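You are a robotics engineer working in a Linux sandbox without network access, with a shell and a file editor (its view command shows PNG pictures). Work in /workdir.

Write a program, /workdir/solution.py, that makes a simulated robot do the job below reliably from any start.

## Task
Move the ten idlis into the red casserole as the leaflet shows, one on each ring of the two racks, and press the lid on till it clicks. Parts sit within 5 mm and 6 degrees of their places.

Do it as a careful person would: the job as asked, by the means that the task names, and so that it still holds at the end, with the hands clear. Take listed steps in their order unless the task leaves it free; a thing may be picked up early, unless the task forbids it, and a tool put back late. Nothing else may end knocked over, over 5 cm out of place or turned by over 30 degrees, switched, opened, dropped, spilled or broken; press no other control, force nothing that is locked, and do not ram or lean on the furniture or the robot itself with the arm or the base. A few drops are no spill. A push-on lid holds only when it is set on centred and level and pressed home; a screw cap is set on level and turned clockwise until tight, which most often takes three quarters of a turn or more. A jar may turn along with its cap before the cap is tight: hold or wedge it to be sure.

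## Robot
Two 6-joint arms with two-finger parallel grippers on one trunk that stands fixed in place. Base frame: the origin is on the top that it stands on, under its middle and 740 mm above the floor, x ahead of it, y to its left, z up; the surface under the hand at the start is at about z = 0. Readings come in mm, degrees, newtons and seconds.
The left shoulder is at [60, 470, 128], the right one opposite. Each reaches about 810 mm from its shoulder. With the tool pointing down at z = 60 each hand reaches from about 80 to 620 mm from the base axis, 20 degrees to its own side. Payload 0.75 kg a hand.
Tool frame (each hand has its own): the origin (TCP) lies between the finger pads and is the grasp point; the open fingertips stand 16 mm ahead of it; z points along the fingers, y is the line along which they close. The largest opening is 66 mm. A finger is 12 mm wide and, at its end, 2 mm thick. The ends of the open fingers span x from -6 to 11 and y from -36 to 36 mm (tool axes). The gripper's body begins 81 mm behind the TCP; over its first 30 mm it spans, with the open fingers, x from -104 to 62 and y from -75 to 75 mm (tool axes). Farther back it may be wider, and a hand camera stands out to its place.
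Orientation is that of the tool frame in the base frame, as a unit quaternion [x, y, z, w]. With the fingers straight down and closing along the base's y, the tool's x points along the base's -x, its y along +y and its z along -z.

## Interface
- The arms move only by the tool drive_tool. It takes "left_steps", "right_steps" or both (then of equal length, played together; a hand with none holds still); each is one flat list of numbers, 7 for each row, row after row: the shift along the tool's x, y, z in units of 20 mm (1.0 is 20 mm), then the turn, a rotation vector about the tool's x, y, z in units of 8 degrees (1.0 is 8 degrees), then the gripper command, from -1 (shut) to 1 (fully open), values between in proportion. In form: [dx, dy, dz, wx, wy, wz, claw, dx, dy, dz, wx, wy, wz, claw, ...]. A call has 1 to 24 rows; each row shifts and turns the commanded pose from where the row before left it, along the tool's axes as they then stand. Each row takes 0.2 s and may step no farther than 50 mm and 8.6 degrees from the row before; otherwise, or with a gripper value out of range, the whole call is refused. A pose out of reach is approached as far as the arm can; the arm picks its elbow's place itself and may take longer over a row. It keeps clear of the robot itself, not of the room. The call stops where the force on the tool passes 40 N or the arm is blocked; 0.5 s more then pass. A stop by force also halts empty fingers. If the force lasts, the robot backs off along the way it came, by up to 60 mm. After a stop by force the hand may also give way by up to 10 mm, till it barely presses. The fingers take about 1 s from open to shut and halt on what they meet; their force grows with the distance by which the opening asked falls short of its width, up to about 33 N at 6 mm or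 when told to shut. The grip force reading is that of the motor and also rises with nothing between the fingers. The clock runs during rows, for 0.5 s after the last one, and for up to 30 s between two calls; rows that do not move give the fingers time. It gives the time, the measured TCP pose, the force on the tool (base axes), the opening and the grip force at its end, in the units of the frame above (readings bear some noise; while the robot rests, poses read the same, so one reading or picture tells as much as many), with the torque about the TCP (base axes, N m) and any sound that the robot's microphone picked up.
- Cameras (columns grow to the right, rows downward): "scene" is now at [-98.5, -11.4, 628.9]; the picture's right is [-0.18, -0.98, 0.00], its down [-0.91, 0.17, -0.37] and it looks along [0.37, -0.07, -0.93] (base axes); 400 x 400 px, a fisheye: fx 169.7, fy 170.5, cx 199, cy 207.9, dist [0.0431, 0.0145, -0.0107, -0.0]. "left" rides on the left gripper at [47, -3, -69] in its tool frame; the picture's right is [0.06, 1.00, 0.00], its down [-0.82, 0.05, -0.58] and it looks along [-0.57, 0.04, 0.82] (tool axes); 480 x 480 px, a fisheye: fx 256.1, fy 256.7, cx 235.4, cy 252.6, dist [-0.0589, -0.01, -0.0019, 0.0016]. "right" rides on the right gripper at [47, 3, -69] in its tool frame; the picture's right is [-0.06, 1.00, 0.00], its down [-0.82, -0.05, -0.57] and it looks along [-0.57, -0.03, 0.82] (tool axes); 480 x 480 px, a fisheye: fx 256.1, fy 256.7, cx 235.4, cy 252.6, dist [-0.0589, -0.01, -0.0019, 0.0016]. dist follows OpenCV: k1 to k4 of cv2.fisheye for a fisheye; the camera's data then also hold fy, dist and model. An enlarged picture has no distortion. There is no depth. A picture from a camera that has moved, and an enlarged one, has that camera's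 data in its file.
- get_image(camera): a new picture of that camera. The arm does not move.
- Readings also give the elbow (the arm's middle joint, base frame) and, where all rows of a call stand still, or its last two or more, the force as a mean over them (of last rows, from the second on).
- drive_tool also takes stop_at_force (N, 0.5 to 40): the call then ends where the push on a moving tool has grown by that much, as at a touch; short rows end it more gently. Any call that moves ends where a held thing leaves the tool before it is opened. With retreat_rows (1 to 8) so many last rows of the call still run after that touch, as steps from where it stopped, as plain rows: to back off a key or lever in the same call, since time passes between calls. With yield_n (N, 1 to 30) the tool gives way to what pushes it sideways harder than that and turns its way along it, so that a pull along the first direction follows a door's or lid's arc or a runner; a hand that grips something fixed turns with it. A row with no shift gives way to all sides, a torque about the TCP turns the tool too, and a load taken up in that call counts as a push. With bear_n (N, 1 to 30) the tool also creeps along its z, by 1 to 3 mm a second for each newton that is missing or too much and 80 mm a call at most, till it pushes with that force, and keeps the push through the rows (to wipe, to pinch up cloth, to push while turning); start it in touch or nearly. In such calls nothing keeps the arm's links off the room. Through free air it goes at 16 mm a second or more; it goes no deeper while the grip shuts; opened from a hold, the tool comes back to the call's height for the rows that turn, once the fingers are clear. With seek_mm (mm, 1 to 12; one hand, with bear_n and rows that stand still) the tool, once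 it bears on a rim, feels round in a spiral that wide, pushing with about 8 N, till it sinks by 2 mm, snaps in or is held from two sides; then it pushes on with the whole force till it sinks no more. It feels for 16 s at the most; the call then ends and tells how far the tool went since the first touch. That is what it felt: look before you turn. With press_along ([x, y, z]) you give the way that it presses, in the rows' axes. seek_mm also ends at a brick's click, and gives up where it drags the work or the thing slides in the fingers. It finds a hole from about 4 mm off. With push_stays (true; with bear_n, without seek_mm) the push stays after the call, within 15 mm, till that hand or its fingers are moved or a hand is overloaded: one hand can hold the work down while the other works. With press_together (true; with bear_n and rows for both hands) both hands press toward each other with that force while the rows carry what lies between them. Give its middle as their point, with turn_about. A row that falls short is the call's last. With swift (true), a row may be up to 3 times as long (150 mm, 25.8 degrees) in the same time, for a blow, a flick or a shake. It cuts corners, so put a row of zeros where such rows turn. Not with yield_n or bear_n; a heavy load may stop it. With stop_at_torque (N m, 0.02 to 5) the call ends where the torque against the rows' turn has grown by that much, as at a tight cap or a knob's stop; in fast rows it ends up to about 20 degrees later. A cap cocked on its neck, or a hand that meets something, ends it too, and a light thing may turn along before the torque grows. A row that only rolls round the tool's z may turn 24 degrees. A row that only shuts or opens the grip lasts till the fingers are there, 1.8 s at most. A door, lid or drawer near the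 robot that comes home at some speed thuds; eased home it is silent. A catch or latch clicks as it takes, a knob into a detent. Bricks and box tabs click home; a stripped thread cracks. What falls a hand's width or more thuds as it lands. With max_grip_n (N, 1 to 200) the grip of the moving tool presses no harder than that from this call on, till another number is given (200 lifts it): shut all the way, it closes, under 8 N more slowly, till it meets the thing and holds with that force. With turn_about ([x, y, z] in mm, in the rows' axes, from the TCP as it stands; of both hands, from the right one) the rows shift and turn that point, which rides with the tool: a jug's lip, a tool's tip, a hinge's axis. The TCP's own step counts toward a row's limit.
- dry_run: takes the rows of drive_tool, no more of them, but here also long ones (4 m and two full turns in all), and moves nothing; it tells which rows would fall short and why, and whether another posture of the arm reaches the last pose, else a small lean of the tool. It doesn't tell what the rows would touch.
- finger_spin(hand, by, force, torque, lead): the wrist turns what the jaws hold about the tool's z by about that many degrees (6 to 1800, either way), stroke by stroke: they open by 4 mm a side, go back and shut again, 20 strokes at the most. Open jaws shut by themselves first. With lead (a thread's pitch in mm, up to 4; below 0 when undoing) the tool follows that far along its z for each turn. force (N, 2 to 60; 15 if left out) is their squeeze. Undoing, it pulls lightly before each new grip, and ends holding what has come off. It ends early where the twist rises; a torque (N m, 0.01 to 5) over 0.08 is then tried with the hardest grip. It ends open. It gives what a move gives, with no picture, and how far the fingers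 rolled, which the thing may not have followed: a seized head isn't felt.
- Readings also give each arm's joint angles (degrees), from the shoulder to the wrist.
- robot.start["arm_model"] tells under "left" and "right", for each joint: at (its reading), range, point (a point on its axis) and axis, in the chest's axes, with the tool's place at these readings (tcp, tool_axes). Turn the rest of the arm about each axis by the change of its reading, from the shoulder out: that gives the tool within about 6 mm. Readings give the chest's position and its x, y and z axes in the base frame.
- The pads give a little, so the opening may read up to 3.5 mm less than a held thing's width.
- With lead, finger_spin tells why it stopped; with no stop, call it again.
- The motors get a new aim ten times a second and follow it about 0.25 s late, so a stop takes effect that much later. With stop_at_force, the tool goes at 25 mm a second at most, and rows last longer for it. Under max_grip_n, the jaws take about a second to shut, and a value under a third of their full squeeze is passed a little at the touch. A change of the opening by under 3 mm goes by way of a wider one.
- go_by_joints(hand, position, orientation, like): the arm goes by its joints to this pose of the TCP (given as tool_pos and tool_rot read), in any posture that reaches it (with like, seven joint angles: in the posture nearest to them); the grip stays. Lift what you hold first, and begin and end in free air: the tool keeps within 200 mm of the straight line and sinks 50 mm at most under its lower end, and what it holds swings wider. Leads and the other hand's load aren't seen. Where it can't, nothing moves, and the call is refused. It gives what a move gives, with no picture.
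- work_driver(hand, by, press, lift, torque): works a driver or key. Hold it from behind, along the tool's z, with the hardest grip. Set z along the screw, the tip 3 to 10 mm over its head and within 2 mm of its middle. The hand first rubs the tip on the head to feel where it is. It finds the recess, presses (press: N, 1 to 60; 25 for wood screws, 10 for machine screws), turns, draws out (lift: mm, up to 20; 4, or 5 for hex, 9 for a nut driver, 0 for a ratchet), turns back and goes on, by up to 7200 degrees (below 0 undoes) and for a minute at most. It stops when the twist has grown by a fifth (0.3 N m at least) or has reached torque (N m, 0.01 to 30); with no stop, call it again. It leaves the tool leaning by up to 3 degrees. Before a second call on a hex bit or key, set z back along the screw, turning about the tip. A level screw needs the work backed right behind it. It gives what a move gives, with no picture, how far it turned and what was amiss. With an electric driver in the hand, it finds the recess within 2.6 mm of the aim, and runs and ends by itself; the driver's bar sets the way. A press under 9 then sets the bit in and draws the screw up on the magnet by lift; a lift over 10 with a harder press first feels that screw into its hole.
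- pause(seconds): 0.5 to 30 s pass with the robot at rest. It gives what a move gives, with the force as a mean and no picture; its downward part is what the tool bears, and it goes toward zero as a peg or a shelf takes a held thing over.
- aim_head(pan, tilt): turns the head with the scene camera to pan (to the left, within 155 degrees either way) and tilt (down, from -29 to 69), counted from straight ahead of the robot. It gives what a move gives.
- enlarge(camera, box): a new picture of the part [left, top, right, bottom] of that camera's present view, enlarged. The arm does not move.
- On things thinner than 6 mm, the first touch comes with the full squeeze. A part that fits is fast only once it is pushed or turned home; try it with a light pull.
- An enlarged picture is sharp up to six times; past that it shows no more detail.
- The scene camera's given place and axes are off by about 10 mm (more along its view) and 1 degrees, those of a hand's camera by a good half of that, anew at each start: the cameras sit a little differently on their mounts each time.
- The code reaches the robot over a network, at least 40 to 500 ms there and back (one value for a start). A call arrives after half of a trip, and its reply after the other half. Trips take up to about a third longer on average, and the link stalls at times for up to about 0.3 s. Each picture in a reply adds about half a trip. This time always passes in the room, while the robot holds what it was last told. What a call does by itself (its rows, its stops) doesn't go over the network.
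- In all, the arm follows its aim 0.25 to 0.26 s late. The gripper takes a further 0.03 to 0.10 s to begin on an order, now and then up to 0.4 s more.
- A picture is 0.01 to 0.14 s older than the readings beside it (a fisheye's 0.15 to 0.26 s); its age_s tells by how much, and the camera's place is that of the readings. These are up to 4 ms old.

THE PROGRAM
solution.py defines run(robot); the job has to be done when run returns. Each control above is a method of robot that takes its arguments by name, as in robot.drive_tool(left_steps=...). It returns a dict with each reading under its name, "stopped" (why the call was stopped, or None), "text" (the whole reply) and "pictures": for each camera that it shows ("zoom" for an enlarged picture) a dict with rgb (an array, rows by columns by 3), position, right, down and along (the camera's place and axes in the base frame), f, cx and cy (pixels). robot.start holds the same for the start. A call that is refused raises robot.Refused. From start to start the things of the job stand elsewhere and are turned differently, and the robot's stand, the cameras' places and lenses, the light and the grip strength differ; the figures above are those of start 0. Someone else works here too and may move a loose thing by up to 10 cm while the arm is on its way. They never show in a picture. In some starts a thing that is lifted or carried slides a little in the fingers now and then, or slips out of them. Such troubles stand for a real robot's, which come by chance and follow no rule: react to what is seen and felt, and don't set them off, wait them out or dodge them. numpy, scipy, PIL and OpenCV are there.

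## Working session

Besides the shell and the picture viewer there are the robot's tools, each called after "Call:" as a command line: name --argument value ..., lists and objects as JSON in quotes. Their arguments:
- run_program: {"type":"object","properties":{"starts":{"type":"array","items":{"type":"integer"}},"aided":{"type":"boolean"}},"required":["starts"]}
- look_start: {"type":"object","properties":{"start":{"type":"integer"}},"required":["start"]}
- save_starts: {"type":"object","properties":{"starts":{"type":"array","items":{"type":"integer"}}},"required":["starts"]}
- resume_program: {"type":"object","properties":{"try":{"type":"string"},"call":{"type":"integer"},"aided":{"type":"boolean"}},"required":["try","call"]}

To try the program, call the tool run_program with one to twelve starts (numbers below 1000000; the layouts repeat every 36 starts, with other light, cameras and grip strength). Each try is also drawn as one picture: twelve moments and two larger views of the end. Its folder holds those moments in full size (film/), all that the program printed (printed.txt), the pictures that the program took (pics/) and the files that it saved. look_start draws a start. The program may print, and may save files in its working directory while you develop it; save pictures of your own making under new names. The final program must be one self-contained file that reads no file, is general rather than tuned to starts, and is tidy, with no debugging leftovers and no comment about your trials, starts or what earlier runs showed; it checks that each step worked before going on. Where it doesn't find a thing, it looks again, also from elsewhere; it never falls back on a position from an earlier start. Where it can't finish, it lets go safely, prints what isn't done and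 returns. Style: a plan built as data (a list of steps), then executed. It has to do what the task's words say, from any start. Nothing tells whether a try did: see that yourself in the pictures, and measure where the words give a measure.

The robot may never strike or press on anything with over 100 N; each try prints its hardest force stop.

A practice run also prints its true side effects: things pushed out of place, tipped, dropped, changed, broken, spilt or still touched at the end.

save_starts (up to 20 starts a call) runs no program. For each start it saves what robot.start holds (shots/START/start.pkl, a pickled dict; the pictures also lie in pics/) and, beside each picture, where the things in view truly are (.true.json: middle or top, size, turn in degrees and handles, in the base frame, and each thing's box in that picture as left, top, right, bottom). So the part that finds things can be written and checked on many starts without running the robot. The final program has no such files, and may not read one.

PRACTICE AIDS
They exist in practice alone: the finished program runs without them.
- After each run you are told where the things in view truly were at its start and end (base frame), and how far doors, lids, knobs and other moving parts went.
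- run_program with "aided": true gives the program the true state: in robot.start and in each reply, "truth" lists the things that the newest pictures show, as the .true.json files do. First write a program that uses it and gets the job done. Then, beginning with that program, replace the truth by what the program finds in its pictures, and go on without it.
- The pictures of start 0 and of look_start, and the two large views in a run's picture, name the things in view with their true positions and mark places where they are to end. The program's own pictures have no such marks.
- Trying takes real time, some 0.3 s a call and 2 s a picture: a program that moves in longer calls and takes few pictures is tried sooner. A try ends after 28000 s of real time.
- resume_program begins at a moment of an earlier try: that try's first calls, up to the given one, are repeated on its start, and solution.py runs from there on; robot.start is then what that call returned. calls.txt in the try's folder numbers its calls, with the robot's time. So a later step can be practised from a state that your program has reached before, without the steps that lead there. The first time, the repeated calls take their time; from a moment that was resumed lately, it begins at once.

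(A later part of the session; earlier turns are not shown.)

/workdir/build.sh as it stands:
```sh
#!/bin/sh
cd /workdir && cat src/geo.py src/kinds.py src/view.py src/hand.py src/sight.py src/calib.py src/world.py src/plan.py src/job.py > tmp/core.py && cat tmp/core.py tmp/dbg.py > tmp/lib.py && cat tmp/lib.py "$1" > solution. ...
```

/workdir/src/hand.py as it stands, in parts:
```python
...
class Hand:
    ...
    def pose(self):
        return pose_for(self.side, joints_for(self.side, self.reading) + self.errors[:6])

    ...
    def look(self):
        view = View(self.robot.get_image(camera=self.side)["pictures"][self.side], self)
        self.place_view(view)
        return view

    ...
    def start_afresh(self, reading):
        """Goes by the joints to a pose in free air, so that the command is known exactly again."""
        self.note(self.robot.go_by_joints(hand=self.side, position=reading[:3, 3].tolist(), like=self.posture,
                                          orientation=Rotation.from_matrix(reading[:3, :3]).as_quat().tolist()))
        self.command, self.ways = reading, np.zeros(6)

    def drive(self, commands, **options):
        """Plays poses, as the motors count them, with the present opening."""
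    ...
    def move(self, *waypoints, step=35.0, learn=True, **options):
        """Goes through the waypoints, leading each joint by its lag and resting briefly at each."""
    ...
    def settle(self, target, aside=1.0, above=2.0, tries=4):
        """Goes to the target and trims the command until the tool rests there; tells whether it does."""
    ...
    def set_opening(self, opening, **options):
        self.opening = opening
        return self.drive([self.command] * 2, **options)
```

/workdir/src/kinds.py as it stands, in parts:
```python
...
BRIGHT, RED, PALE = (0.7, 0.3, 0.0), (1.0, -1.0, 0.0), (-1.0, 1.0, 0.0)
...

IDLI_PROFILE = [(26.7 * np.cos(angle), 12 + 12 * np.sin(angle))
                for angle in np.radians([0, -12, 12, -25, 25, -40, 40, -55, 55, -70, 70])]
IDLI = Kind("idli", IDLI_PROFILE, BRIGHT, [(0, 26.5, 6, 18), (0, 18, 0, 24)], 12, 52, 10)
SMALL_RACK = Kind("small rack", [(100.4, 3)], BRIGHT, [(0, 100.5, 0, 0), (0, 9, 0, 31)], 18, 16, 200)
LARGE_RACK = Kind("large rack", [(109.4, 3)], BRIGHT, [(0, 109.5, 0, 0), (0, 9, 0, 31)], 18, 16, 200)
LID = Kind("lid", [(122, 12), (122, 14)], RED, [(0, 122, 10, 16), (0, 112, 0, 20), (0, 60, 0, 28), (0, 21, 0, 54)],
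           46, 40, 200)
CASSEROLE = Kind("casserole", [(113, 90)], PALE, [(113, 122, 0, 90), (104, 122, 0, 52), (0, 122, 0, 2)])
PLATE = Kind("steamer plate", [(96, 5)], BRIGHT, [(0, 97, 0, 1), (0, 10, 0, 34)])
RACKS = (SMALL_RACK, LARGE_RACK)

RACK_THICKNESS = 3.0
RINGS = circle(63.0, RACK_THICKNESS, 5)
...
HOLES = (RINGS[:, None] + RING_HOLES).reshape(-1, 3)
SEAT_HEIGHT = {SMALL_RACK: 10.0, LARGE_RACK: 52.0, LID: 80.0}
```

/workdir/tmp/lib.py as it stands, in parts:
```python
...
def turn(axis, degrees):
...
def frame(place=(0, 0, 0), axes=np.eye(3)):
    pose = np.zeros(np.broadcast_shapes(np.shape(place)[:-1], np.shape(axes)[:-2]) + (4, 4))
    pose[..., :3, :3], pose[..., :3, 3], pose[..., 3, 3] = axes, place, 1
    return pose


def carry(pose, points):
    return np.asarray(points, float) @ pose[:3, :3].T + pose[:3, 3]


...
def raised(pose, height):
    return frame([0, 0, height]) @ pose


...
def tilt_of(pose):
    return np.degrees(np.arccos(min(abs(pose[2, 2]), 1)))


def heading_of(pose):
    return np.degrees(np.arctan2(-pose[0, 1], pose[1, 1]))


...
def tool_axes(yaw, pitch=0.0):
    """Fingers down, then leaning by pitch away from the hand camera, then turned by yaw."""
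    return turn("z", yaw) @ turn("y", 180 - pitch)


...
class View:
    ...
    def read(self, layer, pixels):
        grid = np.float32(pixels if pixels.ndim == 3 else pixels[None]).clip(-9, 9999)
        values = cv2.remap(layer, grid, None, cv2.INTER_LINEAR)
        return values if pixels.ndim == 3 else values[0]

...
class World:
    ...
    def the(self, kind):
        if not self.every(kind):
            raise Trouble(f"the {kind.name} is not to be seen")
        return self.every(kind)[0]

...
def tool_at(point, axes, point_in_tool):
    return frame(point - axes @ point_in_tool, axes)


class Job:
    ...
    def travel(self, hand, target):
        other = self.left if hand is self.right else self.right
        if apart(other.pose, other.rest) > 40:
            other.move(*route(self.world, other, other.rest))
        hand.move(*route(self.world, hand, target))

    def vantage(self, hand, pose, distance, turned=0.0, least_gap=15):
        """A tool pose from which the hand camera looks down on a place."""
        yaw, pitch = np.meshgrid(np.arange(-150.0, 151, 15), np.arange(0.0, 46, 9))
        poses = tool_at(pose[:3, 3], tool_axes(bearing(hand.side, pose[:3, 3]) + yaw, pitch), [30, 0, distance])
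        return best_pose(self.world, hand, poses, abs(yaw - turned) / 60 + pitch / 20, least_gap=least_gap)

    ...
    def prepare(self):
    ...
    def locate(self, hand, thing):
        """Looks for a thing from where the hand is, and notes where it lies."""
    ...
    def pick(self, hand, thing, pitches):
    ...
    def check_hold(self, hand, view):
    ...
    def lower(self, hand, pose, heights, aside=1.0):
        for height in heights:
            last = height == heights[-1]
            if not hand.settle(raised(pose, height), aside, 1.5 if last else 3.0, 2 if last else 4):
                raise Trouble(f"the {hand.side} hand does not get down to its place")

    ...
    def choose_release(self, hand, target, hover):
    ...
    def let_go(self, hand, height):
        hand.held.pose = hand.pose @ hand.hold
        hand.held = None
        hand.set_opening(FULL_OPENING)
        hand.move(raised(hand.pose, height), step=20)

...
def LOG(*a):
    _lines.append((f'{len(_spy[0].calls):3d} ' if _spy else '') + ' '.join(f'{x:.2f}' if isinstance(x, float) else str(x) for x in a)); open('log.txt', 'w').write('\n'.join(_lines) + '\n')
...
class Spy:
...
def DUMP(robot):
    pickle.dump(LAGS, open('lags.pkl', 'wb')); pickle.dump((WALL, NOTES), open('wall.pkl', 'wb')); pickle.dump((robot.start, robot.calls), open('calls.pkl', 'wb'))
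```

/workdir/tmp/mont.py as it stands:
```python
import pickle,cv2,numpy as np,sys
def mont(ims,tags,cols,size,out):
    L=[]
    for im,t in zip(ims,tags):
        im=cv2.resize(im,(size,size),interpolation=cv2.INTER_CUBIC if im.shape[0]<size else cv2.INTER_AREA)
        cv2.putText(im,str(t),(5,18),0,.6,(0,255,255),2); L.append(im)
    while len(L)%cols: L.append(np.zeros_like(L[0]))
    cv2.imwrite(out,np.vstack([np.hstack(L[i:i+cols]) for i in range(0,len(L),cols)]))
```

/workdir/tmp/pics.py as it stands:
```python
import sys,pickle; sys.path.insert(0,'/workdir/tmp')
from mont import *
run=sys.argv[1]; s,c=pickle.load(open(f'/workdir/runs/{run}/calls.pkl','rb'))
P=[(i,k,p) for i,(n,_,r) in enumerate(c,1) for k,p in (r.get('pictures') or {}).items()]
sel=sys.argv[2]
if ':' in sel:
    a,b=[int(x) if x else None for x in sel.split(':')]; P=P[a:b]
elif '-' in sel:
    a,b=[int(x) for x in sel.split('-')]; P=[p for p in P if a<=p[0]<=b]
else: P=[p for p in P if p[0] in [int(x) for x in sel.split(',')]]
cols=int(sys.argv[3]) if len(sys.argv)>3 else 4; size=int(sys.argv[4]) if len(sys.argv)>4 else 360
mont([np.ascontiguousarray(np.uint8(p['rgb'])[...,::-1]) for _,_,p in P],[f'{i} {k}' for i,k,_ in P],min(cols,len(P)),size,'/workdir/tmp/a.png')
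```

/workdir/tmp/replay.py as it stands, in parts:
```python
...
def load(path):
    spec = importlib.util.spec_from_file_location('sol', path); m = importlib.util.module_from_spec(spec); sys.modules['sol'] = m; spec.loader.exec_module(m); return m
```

View /workdir/tmp/a.png

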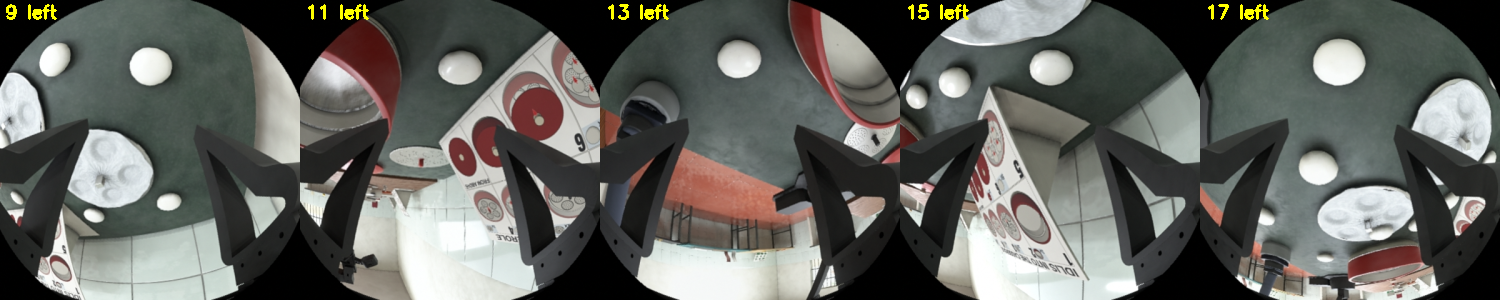

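```bash
cd /workdir && python - <<'EOF'
p='src/kinds.py'; s=open(p).read()
s=s.replace("(26.7 * np.cos(angle), 12 + 12 * np.sin(angle))","(27.1 * np.cos(angle), 12 + 12.5 * np.sin(angle))")
s=s.replace("[(100.4, 3)]","[(100.8, 3.7)]").replace("[(109.4, 3)]","[(109.7, 3.5)]")
s=s.replace("[(122, 12), (122, 14)]","[(121.3, 12), (121.3, 14)]").replace("[(113, 90)], PALE","[(112.6, 86)], PALE")
s=s.replace("RACK_THICKNESS = 3.0","RACK_THICKNESS = 4.7")
s=s.replace("[(0, 97, 0, 1), (0, 10, 0, 34)]","[(0, 97, 0, 8), (0, 10, 0, 34)]")
open(p,'w').write(s)
EOF
cat > tmp/main3.py <<'EOF'
def tr(robot, name):
    return [(t['centre'], t['tilt']) for t in robot.truth if name in t['name']]
def run(robot):
    robot = Spy(robot); job = Job(robot); w = job.world; hand = job.right
    try:
        job.prepare()
        lid, pot = w.the(LID), w.the(CASSEROLE)
        offset = {307: 0, 399: 2.5, 350: 5, 317: 1}[int(tr(robot, 'cass')[0][0][0])] if int(tr(robot, 'cass')[0][0][0]) in (307, 399, 350, 317) else 0
        job.travel(hand, job.vantage(hand, pot.pose, 230)); job.locate(hand, pot); w.head.look()
        job.pick(hand, lid, (0, 8, 15))
        seat = frame([*(pot.pose[:2, 3] + [offset, 0]), SEAT_HEIGHT[LID]])
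        release = job.choose_release(hand, seat, 35)
        job.travel(hand, raised(release, 130)); w.head.look()
        job.travel(hand, raised(release, 35))
        job.check_hold(hand, hand.look())
        release = job.choose_release(hand, seat, 35)
        job.lower(hand, release, (24, 16), 0.7)
        def say(tag):
            r = robot.calls[-1][2]; p = hand.pose @ hand.hold
            LOG(tag, p[:3, 3] - seat[:3, 3], tilt_of(p), r['right_contact_force'], tr(robot, 'lid'), tr(robot, 'cass'), r['text'][r['text'].find('head pan'):][24:])
        say('above')
        try: hand.move(raised(release, -10), step=1.5, learn=False, stop_at_force=8)
        except Trouble: pass
        say('touch'); robot.enlarge(camera='scene', box=[190, 150, 290, 250])
        for opts in (dict(bear_n=10), dict(bear_n=20), dict(bear_n=30), dict(bear_n=30, seek_mm=6)):
            try: hand.drive([hand.command] * 15, **opts)
            except Trouble: pass
            say(str(opts))
        job.check_hold(hand, hand.look())
        hand.command = hand.reading
        job.let_go(hand, 80); job.travel(hand, job.vantage(hand, pot.pose, 250)); hand.look()
        robot.enlarge(camera='scene', box=[190, 150, 290, 250])
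    except Exception:
        import traceback; print(traceback.format_exc()[-900:])
    DUMP(robot)
EOF
./build.sh tmp/main3.py && python -c "import solution"
```

```text
(no output)
```

Call:
run_program --starts '[1,2,3]' --aided true

```text
start 1: the program ran to its end; ended at 160 s after 64 calls; force stops 0; side effects: hc lid is still touched; picture: runs/016_start1/film.png
truly, at the start (base frame, mm): red casserole middle [399.0, -145.0, 45.0], turned -86.0 degrees; small rack middle [291.0, -401.0, 16.0], turned -86.0 degrees; small idli middle [376.0, 105.0, 17.0], turned -90.0 degrees; small idli middle [529.0, 384.0, 12.0], turned -98.0 degrees; small idli middle [144.0, 11.0, 12.0], turned -156.0 degrees; small idli middle [161.0, 219.0, 12.0], turned 171.0 degrees; small idli middle [334.0, 47.0, 17.0], turned 178.0 degrees; large rack middle [551.0, -527.0, 16.0], turned -93.0 degrees; small idli middle [647.0, 302.0, 12.0], turned 106.0 degrees; small idli middle [406.0, 383.0, 12.0], turned 86.0 degrees; small idli middle [281.0, 310.0, 12.0], turned 122.0 degrees; small idli middle [498.0, 47.0, 12.0], turned 155.0 degrees; small idli middle [699.0, 134.0, 12.0], turned -178.0 degrees; red lid middle [281.0, -677.0, 27.0], turned -103.0 degrees; muslin-lined steamer plate middle [315.0, 105.0, 17.0], turned -90.0 degrees; muslin-lined steamer plate middle [505.0, 235.0, 17.0], turned -90.0 degrees
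truly, at the end (base frame, mm): red casserole middle [387.0, -133.0, 131.0], turned -81.0 degrees; small rack middle [291.0, -401.0, 16.0], turned -86.0 degrees; small idli middle [376.0, 105.0, 17.0], turned -90.0 degrees; small idli middle [529.0, 384.0, 12.0], turned -98.0 degrees; small idli middle [144.0, 11.0, 12.0], turned -156.0 degrees; small idli middle [161.0, 219.0, 12.0], turned 171.0 degrees; small idli middle [334.0, 47.0, 17.0], turned 178.0 degrees; large rack middle [551.0, -527.0, 16.0], turned -93.0 degrees; small idli middle [647.0, 302.0, 12.0], turned 106.0 degrees; small idli middle [406.0, 383.0, 12.0], turned 86.0 degrees; small idli middle [281.0, 310.0, 12.0], turned 122.0 degrees; small idli middle [498.0, 47.0, 12.0], turned 155.0 degrees; small idli middle [699.0, 134.0, 12.0], turned -178.0 degrees; red lid middle [401.0, -144.0, 194.0], turned -11.0 degrees; leaflet middle [659.0, -158.0, 133.0], turned -86.0 degrees; muslin-lined steamer plate middle [315.0, 105.0, 17.0], turned -90.0 degrees
Traceback (most recent call last):
  File "solution.py", line 1174, in run
    job.let_go(hand, 80); job.travel(hand, job.vantage(hand, pot.pose, 250)); hand.look()
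                          ~~~~~~~~~~^^^^^^^^^^^^^^^^^^^^^^^^^^^^^^^^^^^^^^^^
  File "solution.py", line 933, in travel
    hand.move(*route(self.world, hand, target))
    ~~~~~~~~~^^^^^^^^^^^^^^^^^^^^^^^^^^^^^^^^^^
  File "solution.py", line 550, in move
    reply = self.drive([*sweep(self.side, self.command, commands[0], 45.0)[:-1], *commands], **options)
  File "solution.py", line 537, in drive
    raise Trouble(f"the {self.side} arm was held up ({reply['stopped'] or 'it fell short'})")
<run_path>.Trouble: the right arm was held up (it fell short)

start 2: the program ran to its end; ended at 127 s after 64 calls; force stops 0; side effects: none; picture: runs/016_start2/film.png
truly, at the start (base frame, mm): red casserole middle [350.0, -150.0, 45.0], turned -90.0 degrees; small rack middle [260.0, -413.0, 16.0], turned 165.0 degrees; small idli middle [103.0, -18.0, 12.0], turned -95.0 degrees; small idli middle [157.0, 245.0, 12.0], turned -57.0 degrees; small idli middle [266.0, 141.0, 17.0], turned 44.0 degrees; small idli middle [189.0, 31.0, 12.0], turned 129.0 degrees; small idli middle [465.0, 29.0, 12.0], turned 151.0 degrees; large rack middle [575.0, -594.0, 16.0], turned -132.0 degrees; small idli middle [669.0, 286.0, 12.0], turned -153.0 degrees; small idli middle [445.0, 387.0, 12.0], turned 74.0 degrees; small idli middle [245.0, 250.0, 12.0], turned 87.0 degrees; small idli middle [653.0, 194.0, 12.0], turned -1.0 degrees; small idli middle [524.0, 177.0, 17.0], turned 153.0 degrees; red lid middle [239.0, -695.0, 27.0], turned -3.0 degrees; muslin-lined steamer plate middle [315.0, 105.0, 17.0], turned -90.0 degrees; muslin-lined steamer plate middle [505.0, 235.0, 17.0], turned -90.0 degrees
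truly, at the end (base frame, mm): red casserole middle [352.0, -152.0, 45.0], turned -90.0 degrees; small rack middle [260.0, -413.0, 16.0], turned 165.0 degrees; small idli middle [103.0, -18.0, 12.0], turned -95.0 degrees; small idli middle [157.0, 245.0, 12.0], turned -57.0 degrees; small idli middle [266.0, 141.0, 17.0], turned 44.0 degrees; small idli middle [189.0, 31.0, 12.0], turned 129.0 degrees; small idli middle [465.0, 29.0, 12.0], turned 151.0 degrees; large rack middle [575.0, -594.0, 16.0], turned -132.0 degrees; small idli middle [669.0, 286.0, 12.0], turned -153.0 degrees; small idli middle [445.0, 387.0, 12.0], turned 74.0 degrees; small idli middle [245.0, 250.0, 12.0], turned 87.0 degrees; small idli middle [653.0, 194.0, 12.0], turned -1.0 degrees; small idli middle [524.0, 177.0, 17.0], turned 153.0 degrees; red lid middle [352.0, -152.0, 109.0], turned 90.0 degrees; leaflet middle [630.0, -122.0, 133.0], turned -94.0 degrees; muslin-lined steamer plate middle [315.0, 105.0, 17.0], turned -90.0 degrees

start 3: the program ran to its end; ended at 133 s after 67 calls; force stops 0; side effects: none; picture: runs/016_start3/film.png
truly, at the start (base frame, mm): red casserole middle [317.0, -154.0, 45.0], turned -88.0 degrees; small rack middle [249.0, -410.0, 16.0], turned -98.0 degrees; small idli middle [427.0, 22.0, 12.0], turned -179.0 degrees; small idli middle [503.0, -105.0, 12.0], turned -55.0 degrees; small idli middle [110.0, 181.0, 12.0], turned -10.0 degrees; small idli middle [143.0, -72.0, 12.0], turned -91.0 degrees; small idli middle [334.0, 47.0, 17.0], turned 178.0 degrees; large rack middle [562.0, -500.0, 16.0], turned -92.0 degrees; small idli middle [621.0, 145.0, 12.0], turned -130.0 degrees; small idli middle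 [624.0, 338.0, 12.0], turned 137.0 degrees; small idli middle [281.0, 259.0, 12.0], turned 44.0 degrees; small idli middle [353.0, 379.0, 12.0], turned 43.0 degrees; small idli middle [505.0, 71.0, 12.0], turned 6.0 degrees; red lid middle [316.0, -692.0, 27.0], turned -87.0 degrees; muslin-lined steamer plate middle [315.0, 105.0, 17.0], turned -90.0 degrees; muslin-lined steamer plate middle [505.0, 235.0, 17.0], turned -90.0 degrees
truly, at the end (base frame, mm): red casserole middle [318.0, -168.0, 45.0], turned -84.0 degrees; small rack middle [249.0, -410.0, 16.0], turned -98.0 degrees; small idli middle [427.0, 22.0, 12.0], turned -179.0 degrees; small idli middle [503.0, -105.0, 12.0], turned -55.0 degrees; small idli middle [110.0, 181.0, 12.0], turned -10.0 degrees; small idli middle [143.0, -72.0, 12.0], turned -91.0 degrees; small idli middle [334.0, 47.0, 17.0], turned 178.0 degrees; large rack middle [562.0, -500.0, 16.0], turned -92.0 degrees; small idli middle [621.0, 145.0, 12.0], turned -130.0 degrees; small idli middle [624.0, 338.0, 12.0], turned 137.0 degrees; small idli middle [281.0, 259.0, 12.0], turned 44.0 degrees; small idli middle [353.0, 379.0, 12.0], turned 43.0 degrees; small idli middle [505.0, 71.0, 12.0], turned 6.0 degrees; red lid middle [318.0, -168.0, 109.0], turned 6.0 degrees; leaflet middle [659.0, -132.0, 133.0], turned -89.0 degrees; muslin-lined steamer plate middle [315.0, 105.0, 17.0], turned -90.0 degrees
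```

```bash
cd /workdir; for s in 1 2 3; do cat runs/016_start$s/log.txt | cut -c1-330; done
```

```text
 30 locate casserole 0.99 1.00 off [3.3 2.  0.2]
 36 locate lid 0.83 1.00 off [ 8.9 -1.5 -1.5]
 37    settle right 77.48 [ 0.3 -1.   1.4]
 38    settle right 52.48 [ 0.6 -0.1  0.8]
 39 grasp lid 41.10
 41 hold 41.10 0.42 1.00 [-0.7  1.6  0.   0.1 -0.1 -0. ] off [ 9.2 -0.9 -1.6]
 48 hold 41.10 0.40 1.00 [ 1.3 -0.6  0.5 -0.4 -0.4 -0. ] off [2.7 1.2 0.3]
 49    settle right 158.05 [ 1.4 -2.1 -2.5]
 50    settle right 158.05 [0.9 0.  0.6]
 51    settle right 158.05 [0.5 0.6 1. ]
 52    settle right 158.05 [0.6 0.8 0.5]
 53    settle right 150.05 [ 0.2  0.8 -0.3]
 54    settle right 150.05 [ 1.  -0.9 -1.8]
 54 above [ 1.1 -1.  14.2] 0.19 [7.3, 6.5, -1.6] [([404.0, -145.0, 121.0], 1)] [([399.0, -145.0, 45.0], 0)] 5.0]
 55 ODD drive_tool stopped in row 16 (right hand): the force on the tool changed by as much as was asked; the commanded pose now lies on the row's line, as far along as the tool got []
 55 touch [-1.4  0.1  4.7] 0.64 [-0.5, -0.5, 2.0] [([401.0, -144.0, 111.0], 1)] [([399.0, -145.0, 45.0], 0)] 5.0]
stopped in row 16 (right hand): the force on the tool changed by as much as was asked; the commanded pose now lies on the row's line, as far along as the tool got
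 57 {'bear_n': 10} [-0.8  0.8  4.5] 1.61 [-0.4, 0.0, 9.4] [([401.0, -144.0, 111.0], 1)] [([399.0, -145.0, 45.0], 0)] 5.0]
 58 {'bear_n': 20} [-0.1  1.7  4.5] 2.62 [-5.3, -4.6, 20.4] [([401.0, -143.0, 111.0], 1)] [([399.0, -144.0, 45.0], 0)] 5.0]
 59 {'bear_n': 30} [1.2 2.8 4.3] 3.70 [-8.1, -7.8, 29.7] [([402.0, -143.0, 111.0], 1)] [([399.0, -144.0, 45.0], 0)] 5.0]
 60 ODD drive_tool None [('the right tool went since the first touch', [-7.3, -10.1, -1.3])]
 60 {'bear_n': 30, 'seek_mm': 6} [-6.8 -7.4  2.8] 2.93 [5.9, 14.1, 7.8] [([394.0, -154.0, 110.0], 0)] [([394.0, -153.0, 45.0], 0)] 5.0]
 61 hold 41.10 0.38 0.96 [ 2.2 -0.2 -1.   0.7  2.1 -0. ] off [2.4 1.5 0.9]
 62 ODD drive_tool None [('heard', 'snap')]
 30 locate casserole 0.89 1.00 off [-0.2 -2.1  0.3]
 36 locate lid 0.67 1.00 off [ 0.  -1.6 -1.2]
 37    settle right 77.76 [ 0.  -0.1 -0.3]
 38    settle right 52.76 [ 1.3 -0.2  0.6]
 39 grasp lid 40.60
 41 hold 40.60 0.21 1.00 [-0.1  1.  -0.5  0.  -0.4  0. ] off [-0.2 -1.2 -1.3]
 48 hold 40.00 0.26 1.00 [ 0.5 -0.5  5.4 -0.4 -0.1 -0. ] off [-0.3 -3.4  0.6]
 49    settle right 162.37 [ 1.4 -0.8 -0.3]
 50    settle right 162.37 [-0.4 -1.1 -2.1]
 51    settle right 162.37 [-0.6  0.2  1.1]
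 52    settle right 154.37 [-0.6  0.3 -0.7]
 52 above [-0.8  0.2 15.3] 0.20 [0.4, 0.7, 0.3] [([355.0, -148.0, 122.0], 1)] [([350.0, -150.0, 45.0], 0)] .0]
 53 ODD drive_tool stopped in row 10 (right hand): the force on the tool changed by as much as was asked; the commanded pose now lies on the row's line, as far along as the tool got []
 53 touch [-2.5 -0.3  4.9] 0.49 [1.2, 0.6, 2.8] [([353.0, -148.0, 111.0], 1)] [([350.0, -150.0, 45.0], 0)] .0]
stopped in row 10 (right hand): the force on the tool changed by as much as was asked; the commanded pose now lies on the row's line, as far along as the tool got
 55 {'bear_n': 10} [-2.4 -0.2  4.9] 0.33 [-2.7, -1.9, 7.8] [([354.0, -148.0, 111.0], 1)] [([350.0, -150.0, 45.0], 0)] .0]
 56 {'bear_n': 20} [-1.8  0.6  4.6] 0.83 [-3.6, -4.1, 18.9] [([354.0, -148.0, 111.0], 1)] [([350.0, -150.0, 45.0], 0)] .0]
 57 {'bear_n': 30} [-1.2  1.2  4.3] 1.46 [-8.7, -8.0, 29.8] [([354.0, -148.0, 111.0], 1)] [([350.0, -150.0, 45.0], 0)] .0]
 58 ODD drive_tool stopped in row 15 (right hand): it sank and bears again, or is held from two sides; the commanded pose is now the measured one [('the right tool went since the first touch', [-1.1, -3.3, -2.6]), ('heard', 'snap')]
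 58 {'bear_n': 30, 'seek_mm': 6} [-1.6 -1.3  1.9] 2.62 [0.7, 0.7, -0.7] [([352.0, -152.0, 109.0], 0)] [([352.0, -152.0, 45.0], 0)] .0]
heard: snap
stopped in row 15 (right hand): it sank and bears again, or is held from two sides; the commanded pose is now the measured one
 59 hold 40.00 0.25 1.00 [ 3.9 -2.1 -1.1 -0.9  1.6  0. ] off [ 0.5 -6.3  0.7]
 30 locate casserole 0.99 1.00 off [ 4.   1.2 -1. ]
 36 locate lid 0.83 1.00 off [1.2 0.2 1.1]
 37    settle right 80.11 [-1.7  0.3 -0. ]
 38    settle right 80.11 [ 1.4 -1.8  0.2]
 39    settle right 80.11 [-0.2  0.7 -0.8]
 40    settle right 55.11 [ 1.7  1.7 -0.7]
 41    settle right 55.11 [-0.4  0.  -0.4]
 42 grasp lid 40.40
 44 hold 40.40 0.42 1.00 [ 0.6 -0.2 -0.1 -0.1 -0.4  0. ] off [0.6 0.5 1.6]
 51 hold 40.40 0.42 1.00 [-0.  -0.2  0.3 -0.3  0.1 -0. ] off [ 3.2  1.4 -1.1]
 52    settle right 157.95 [ 1.3 -1.2 -0.3]
 53    settle right 157.95 [-1.3  0.5 -0.4]
 54    settle right 157.95 [0.2 0.4 1.7]
 55    settle right 149.95 [ 0.5 -0.4 -1. ]
 55 above [ 0.4 -0.5 15. ] 0.13 [-0.3, 0.8, 0.0] [([319.0, -155.0, 123.0], 0)] [([317.0, -154.0, 45.0], 0)] 5.0]
 56 ODD drive_tool stopped in row 11 (right hand): the force on the tool changed by as much as was asked; the commanded pose now lies on the row's line, as far along as the tool got []
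 56 touch [ 0.6 -0.6  2. ] 0.08 [-1.2, -0.5, -0.2] [([319.0, -155.0, 110.0], 0)] [([317.0, -154.0, 45.0], 0)] 5.0]
stopped in row 11 (right hand): the force on the tool changed by as much as was asked; the commanded pose now lies on the row's line, as far along as the tool got
 58 {'bear_n': 10} [1.3 0.2 1.9] 0.62 [0.3, 1.2, 8.6] [([319.0, -155.0, 110.0], 0)] [([317.0, -154.0, 45.0], 0)] 5.0]
 59 {'bear_n': 20} [2.2 1.8 1.8] 1.44 [-1.0, -0.2, 18.4] [([320.0, -154.0, 110.0], 0)] [([317.0, -154.0, 45.0], 0)] 5.0]
 60 ODD drive_tool None [('heard', 'snap')]
 60 {'bear_n': 30} [0.1 2.  0.4] 1.74 [-7.0, -4.5, 28.4] [([318.0, -154.0, 109.0], 0)] [([318.0, -154.0, 45.0], 0)] 5.0]
heard: snap
 61 ODD drive_tool None [('the right tool went since the first touch', [-1.9, -11.4, -0.5])]
 61 {'bear_n': 30, 'seek_mm': 6} [-2.6 -9.6  0.3] 1.21 [2.4, 11.4, 7.4] [([316.0, -165.0, 109.0], 0)] [([316.0, -165.0, 45.0], 0)] 5.0]
 62 hold 40.40 0.39 1.00 [ 1.9 -1.2 -0.9  1.   0.5 -0. ] off [ 2.7 -0.1 -0.7]
```

```bash
cd /workdir && python - <<'EOF'
import pickle, numpy as np
s,c=pickle.load(open('/workdir/runs/016_start1/calls.pkl','rb'))
for i in range(54,len(c)+1):
    n,k,r=c[i-1]
    print(i,n,r.get('time'),r.get('right_tool_pos'),r.get('right_contact_force'),r.get('right_torque'),r.get('right_grip_width'),r.get('right_gripper_force'),r.get('stopped'),[(t['centre'],t['tilt']) for t in r['truth'] if 'lid' in t['name'] or 'cass' in t['name']], np.reshape(k.get('right_steps',[0]*7),(-1,7))[:,6][[0,-1]])
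EOF
python tmp/pics.py 016_start1 36,41,46,48,56,61 3 400; ls runs/016_start1/film
```

```text
54 drive_tool 119.3 [405.9, -145.5, 149.0] [7.3, 6.5, -1.6] [0.01, 0.08, 0.0] 41.1 32.8 None [([399.0, -145.0, 45.0], 0), ([404.0, -145.0, 121.0], 1)] [-1. -1.]
55 drive_tool 123.7 [403.1, -144.8, 139.5] [-0.5, -0.5, 2.0] [-0.02, -0.13, -0.06] 41.1 32.6 stopped in row 16 (right hand): the force on the tool changed by as much as was asked; the commanded pose now lies on the row's line, as far along as the tool got [([399.0, -145.0, 45.0], 0), ([401.0, -144.0, 111.0], 1)] [-1. -1.]
56 enlarge None None None None None None None [([399.0, -145.0, 45.0], 0), ([401.0, -144.0, 111.0], 1)] [0 0]
57 drive_tool 128.4 [403.0, -144.8, 139.3] [-0.4, 0.0, 9.4] [-0.38, 0.01, -0.09] 41.1 32.9 None [([399.0, -145.0, 45.0], 0), ([401.0, -144.0, 111.0], 1)] [-1. -1.]
58 drive_tool 132.4 [403.1, -144.6, 139.2] [-5.3, -4.6, 20.4] [-0.4, 0.23, -0.04] 41.1 33.2 None [([399.0, -144.0, 45.0], 0), ([401.0, -143.0, 111.0], 1)] [-1. -1.]
59 drive_tool 136.4 [403.6, -144.2, 138.9] [-8.1, -7.8, 29.7] [-0.34, 0.24, -0.04] 41.1 32.6 None [([399.0, -144.0, 45.0], 0), ([402.0, -143.0, 111.0], 1)] [-1. -1.]
60 drive_tool 153.5 [396.4, -153.7, 137.7] [5.9, 14.1, 7.8] [-0.25, -0.2, 0.06] 41.1 32.8 None [([394.0, -153.0, 45.0], 0), ([394.0, -154.0, 110.0], 0)] [-1. -1.]
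61 get_image None None None None None None None [([394.0, -153.0, 45.0], 0), ([394.0, -154.0, 110.0], 0)] [0 0]
62 drive_tool 156.1 [402.1, -165.9, 133.6] [0.4, 3.7, -0.1] [0.17, -0.1, -0.03] 65.9 0.1 None [([394.0, -153.0, 45.0], 0), ([394.0, -153.0, 110.0], 0)] [1. 1.]
63 drive_tool 158.2 [411.1, -183.9, 206.0] [-5.4, -4.5, -12.9] [-0.09, -0.33, 0.0] 65.9 0.1 None [([392.0, -157.0, 114.0], 13), ([404.0, -166.0, 178.0], 13)] [1. 1.]
64 drive_tool 159.9 [409.6, -163.6, 221.9] [14.0, 11.7, -10.9] [-0.33, -0.09, 0.02] 65.9 0.0 None [([384.0, -126.0, 131.0], 21), ([401.0, -143.0, 193.0], 21)] [1. 1.]
00_0s.png
01_16s.png
02_22s.png
03_41s.png
04_48s.png
05_80s.png
06_90s.png
07_105s.png
08_113s.png
09_129s.png
10_137s.png
11_160s.png
```

View /workdir/tmp/a.png

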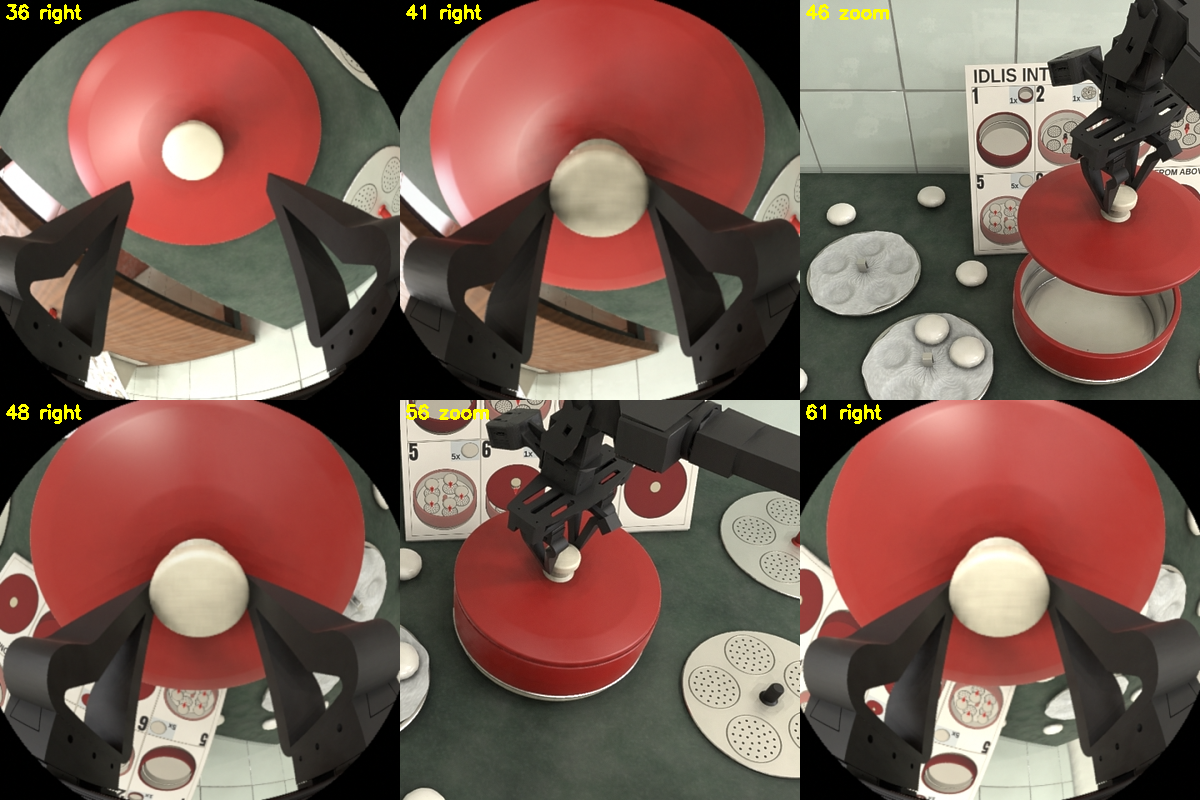

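View /workdir/runs/016_start1/film.png

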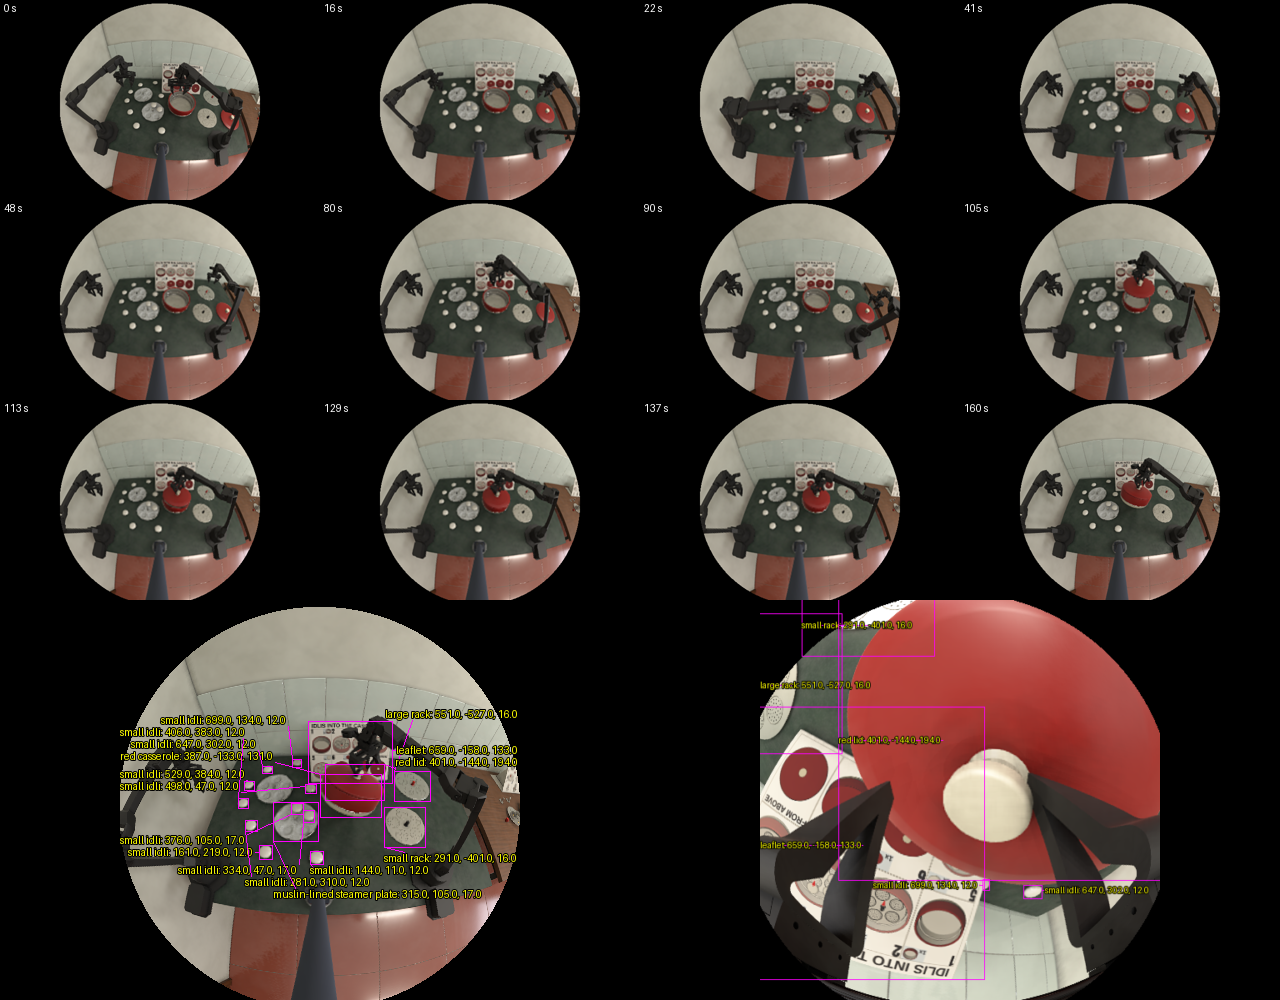

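```bash
cd /workdir && sed -i 's/LID: 80.0/LID: 82.0/' src/kinds.py && cat > tmp/main3.py <<'EOF'
def tr(robot, name):
    return [t['centre'] + [t['tilt']] for t in robot.truth if name in t['name']][0]
def run(robot):
    robot = Spy(robot); job = Job(robot); w = job.world; hand = job.right
    try:
        method = {399: 'yield', 350: 'yield', 317: 'bear', 327: 'top', 365: 'top'}.get(int(tr(robot, 'cass')[0]), 'bear')
        job.prepare()
        lid, pot = w.the(LID), w.the(CASSEROLE)
        def say(tag):
            r = robot.calls[-1][2]
            LOG(tag, hand.pose[:3, 3], r['right_contact_force'], 'lid-pot', np.subtract(tr(robot, 'lid'), tr(robot, 'cass')), tr(robot, 'cass'), r['text'][r['text'].find('head pan'):][26:])
            return 'snap' in r['text']
        def quiet(f, *a, **k):
            try: f(*a, **k)
            except Trouble: pass
        job.travel(hand, job.vantage(hand, pot.pose, 230)); job.locate(hand, pot)
        job.pick(hand, lid, (10, 15, 5))
        for offset, way in ((5, 0), (3.5, 90), (2.5, 200), (1.5, 300), (0, 0)):
            seat = frame([*pot.pose[:2, 3], SEAT_HEIGHT[LID]]) @ frame(offset * turn('z', way)[:, 0])
            release = job.choose_release(hand, seat, 35)
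            if offset == 5: job.travel(hand, raised(release, 35))
            job.check_hold(hand, hand.look())
            release = job.choose_release(hand, seat, 35)
            job.lower(hand, release, (14, 12), 0.7)
            say(f'{method} {offset} above')
            down = (hand.reading[:3, :3].T @ [0, 0, -1.]).tolist()
            hand.move(raised(release, 1), step=3, learn=False); done = say('set')
            if method == 'top':
                held, hold = hand.held, hand.hold; job.let_go(hand, 35); say('let go')
                hand.set_opening(0)
                top = tool_at(carry(seat, [0, 0, 54]), tool_axes(heading_of(release)), [4, 0, 16])
                hand.settle(raised(top, 12)); hand.move(raised(top, 2), learn=False)
                for n in (15, 22, 30):
                    if not done: quiet(hand.drive, [hand.command] * 12, bear_n=n); done = say(f'press {n}')
                hand.move(raised(top, 45), learn=False); say('up'); hand.start_afresh(hand.reading); hand.set_opening(66)
                if done: break
                job.locate(hand, lid); job.pick(hand, lid, (10, 15, 5))
            else:
                for n in (15, 22, 30):
                    if not done: quiet(hand.drive, [hand.command] * 12, bear_n=n, press_along=down, **({'yield_n': 1} if method == 'yield' else {})); done = say(f'press {n}')
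                quiet(hand.drive, [hand.command] * 2); say('still')
                if done:
                    quiet(hand.drive, [hand.command] * 6, yield_n=1); say('relaxed')
                    hand.set_opening(66); say('open'); job.let_go(hand, 40); say('up'); break
                hand.move(raised(hand.pose, 30), learn=False); say('up'); hand.start_afresh(hand.reading)
        job.travel(hand, job.vantage(hand, pot.pose, 250)); hand.look()
    except Exception:
        import traceback; print(traceback.format_exc()[-900:])
    DUMP(robot)
EOF
./build.sh tmp/main3.py && python -c "import solution"
```

```text
(no output)
```

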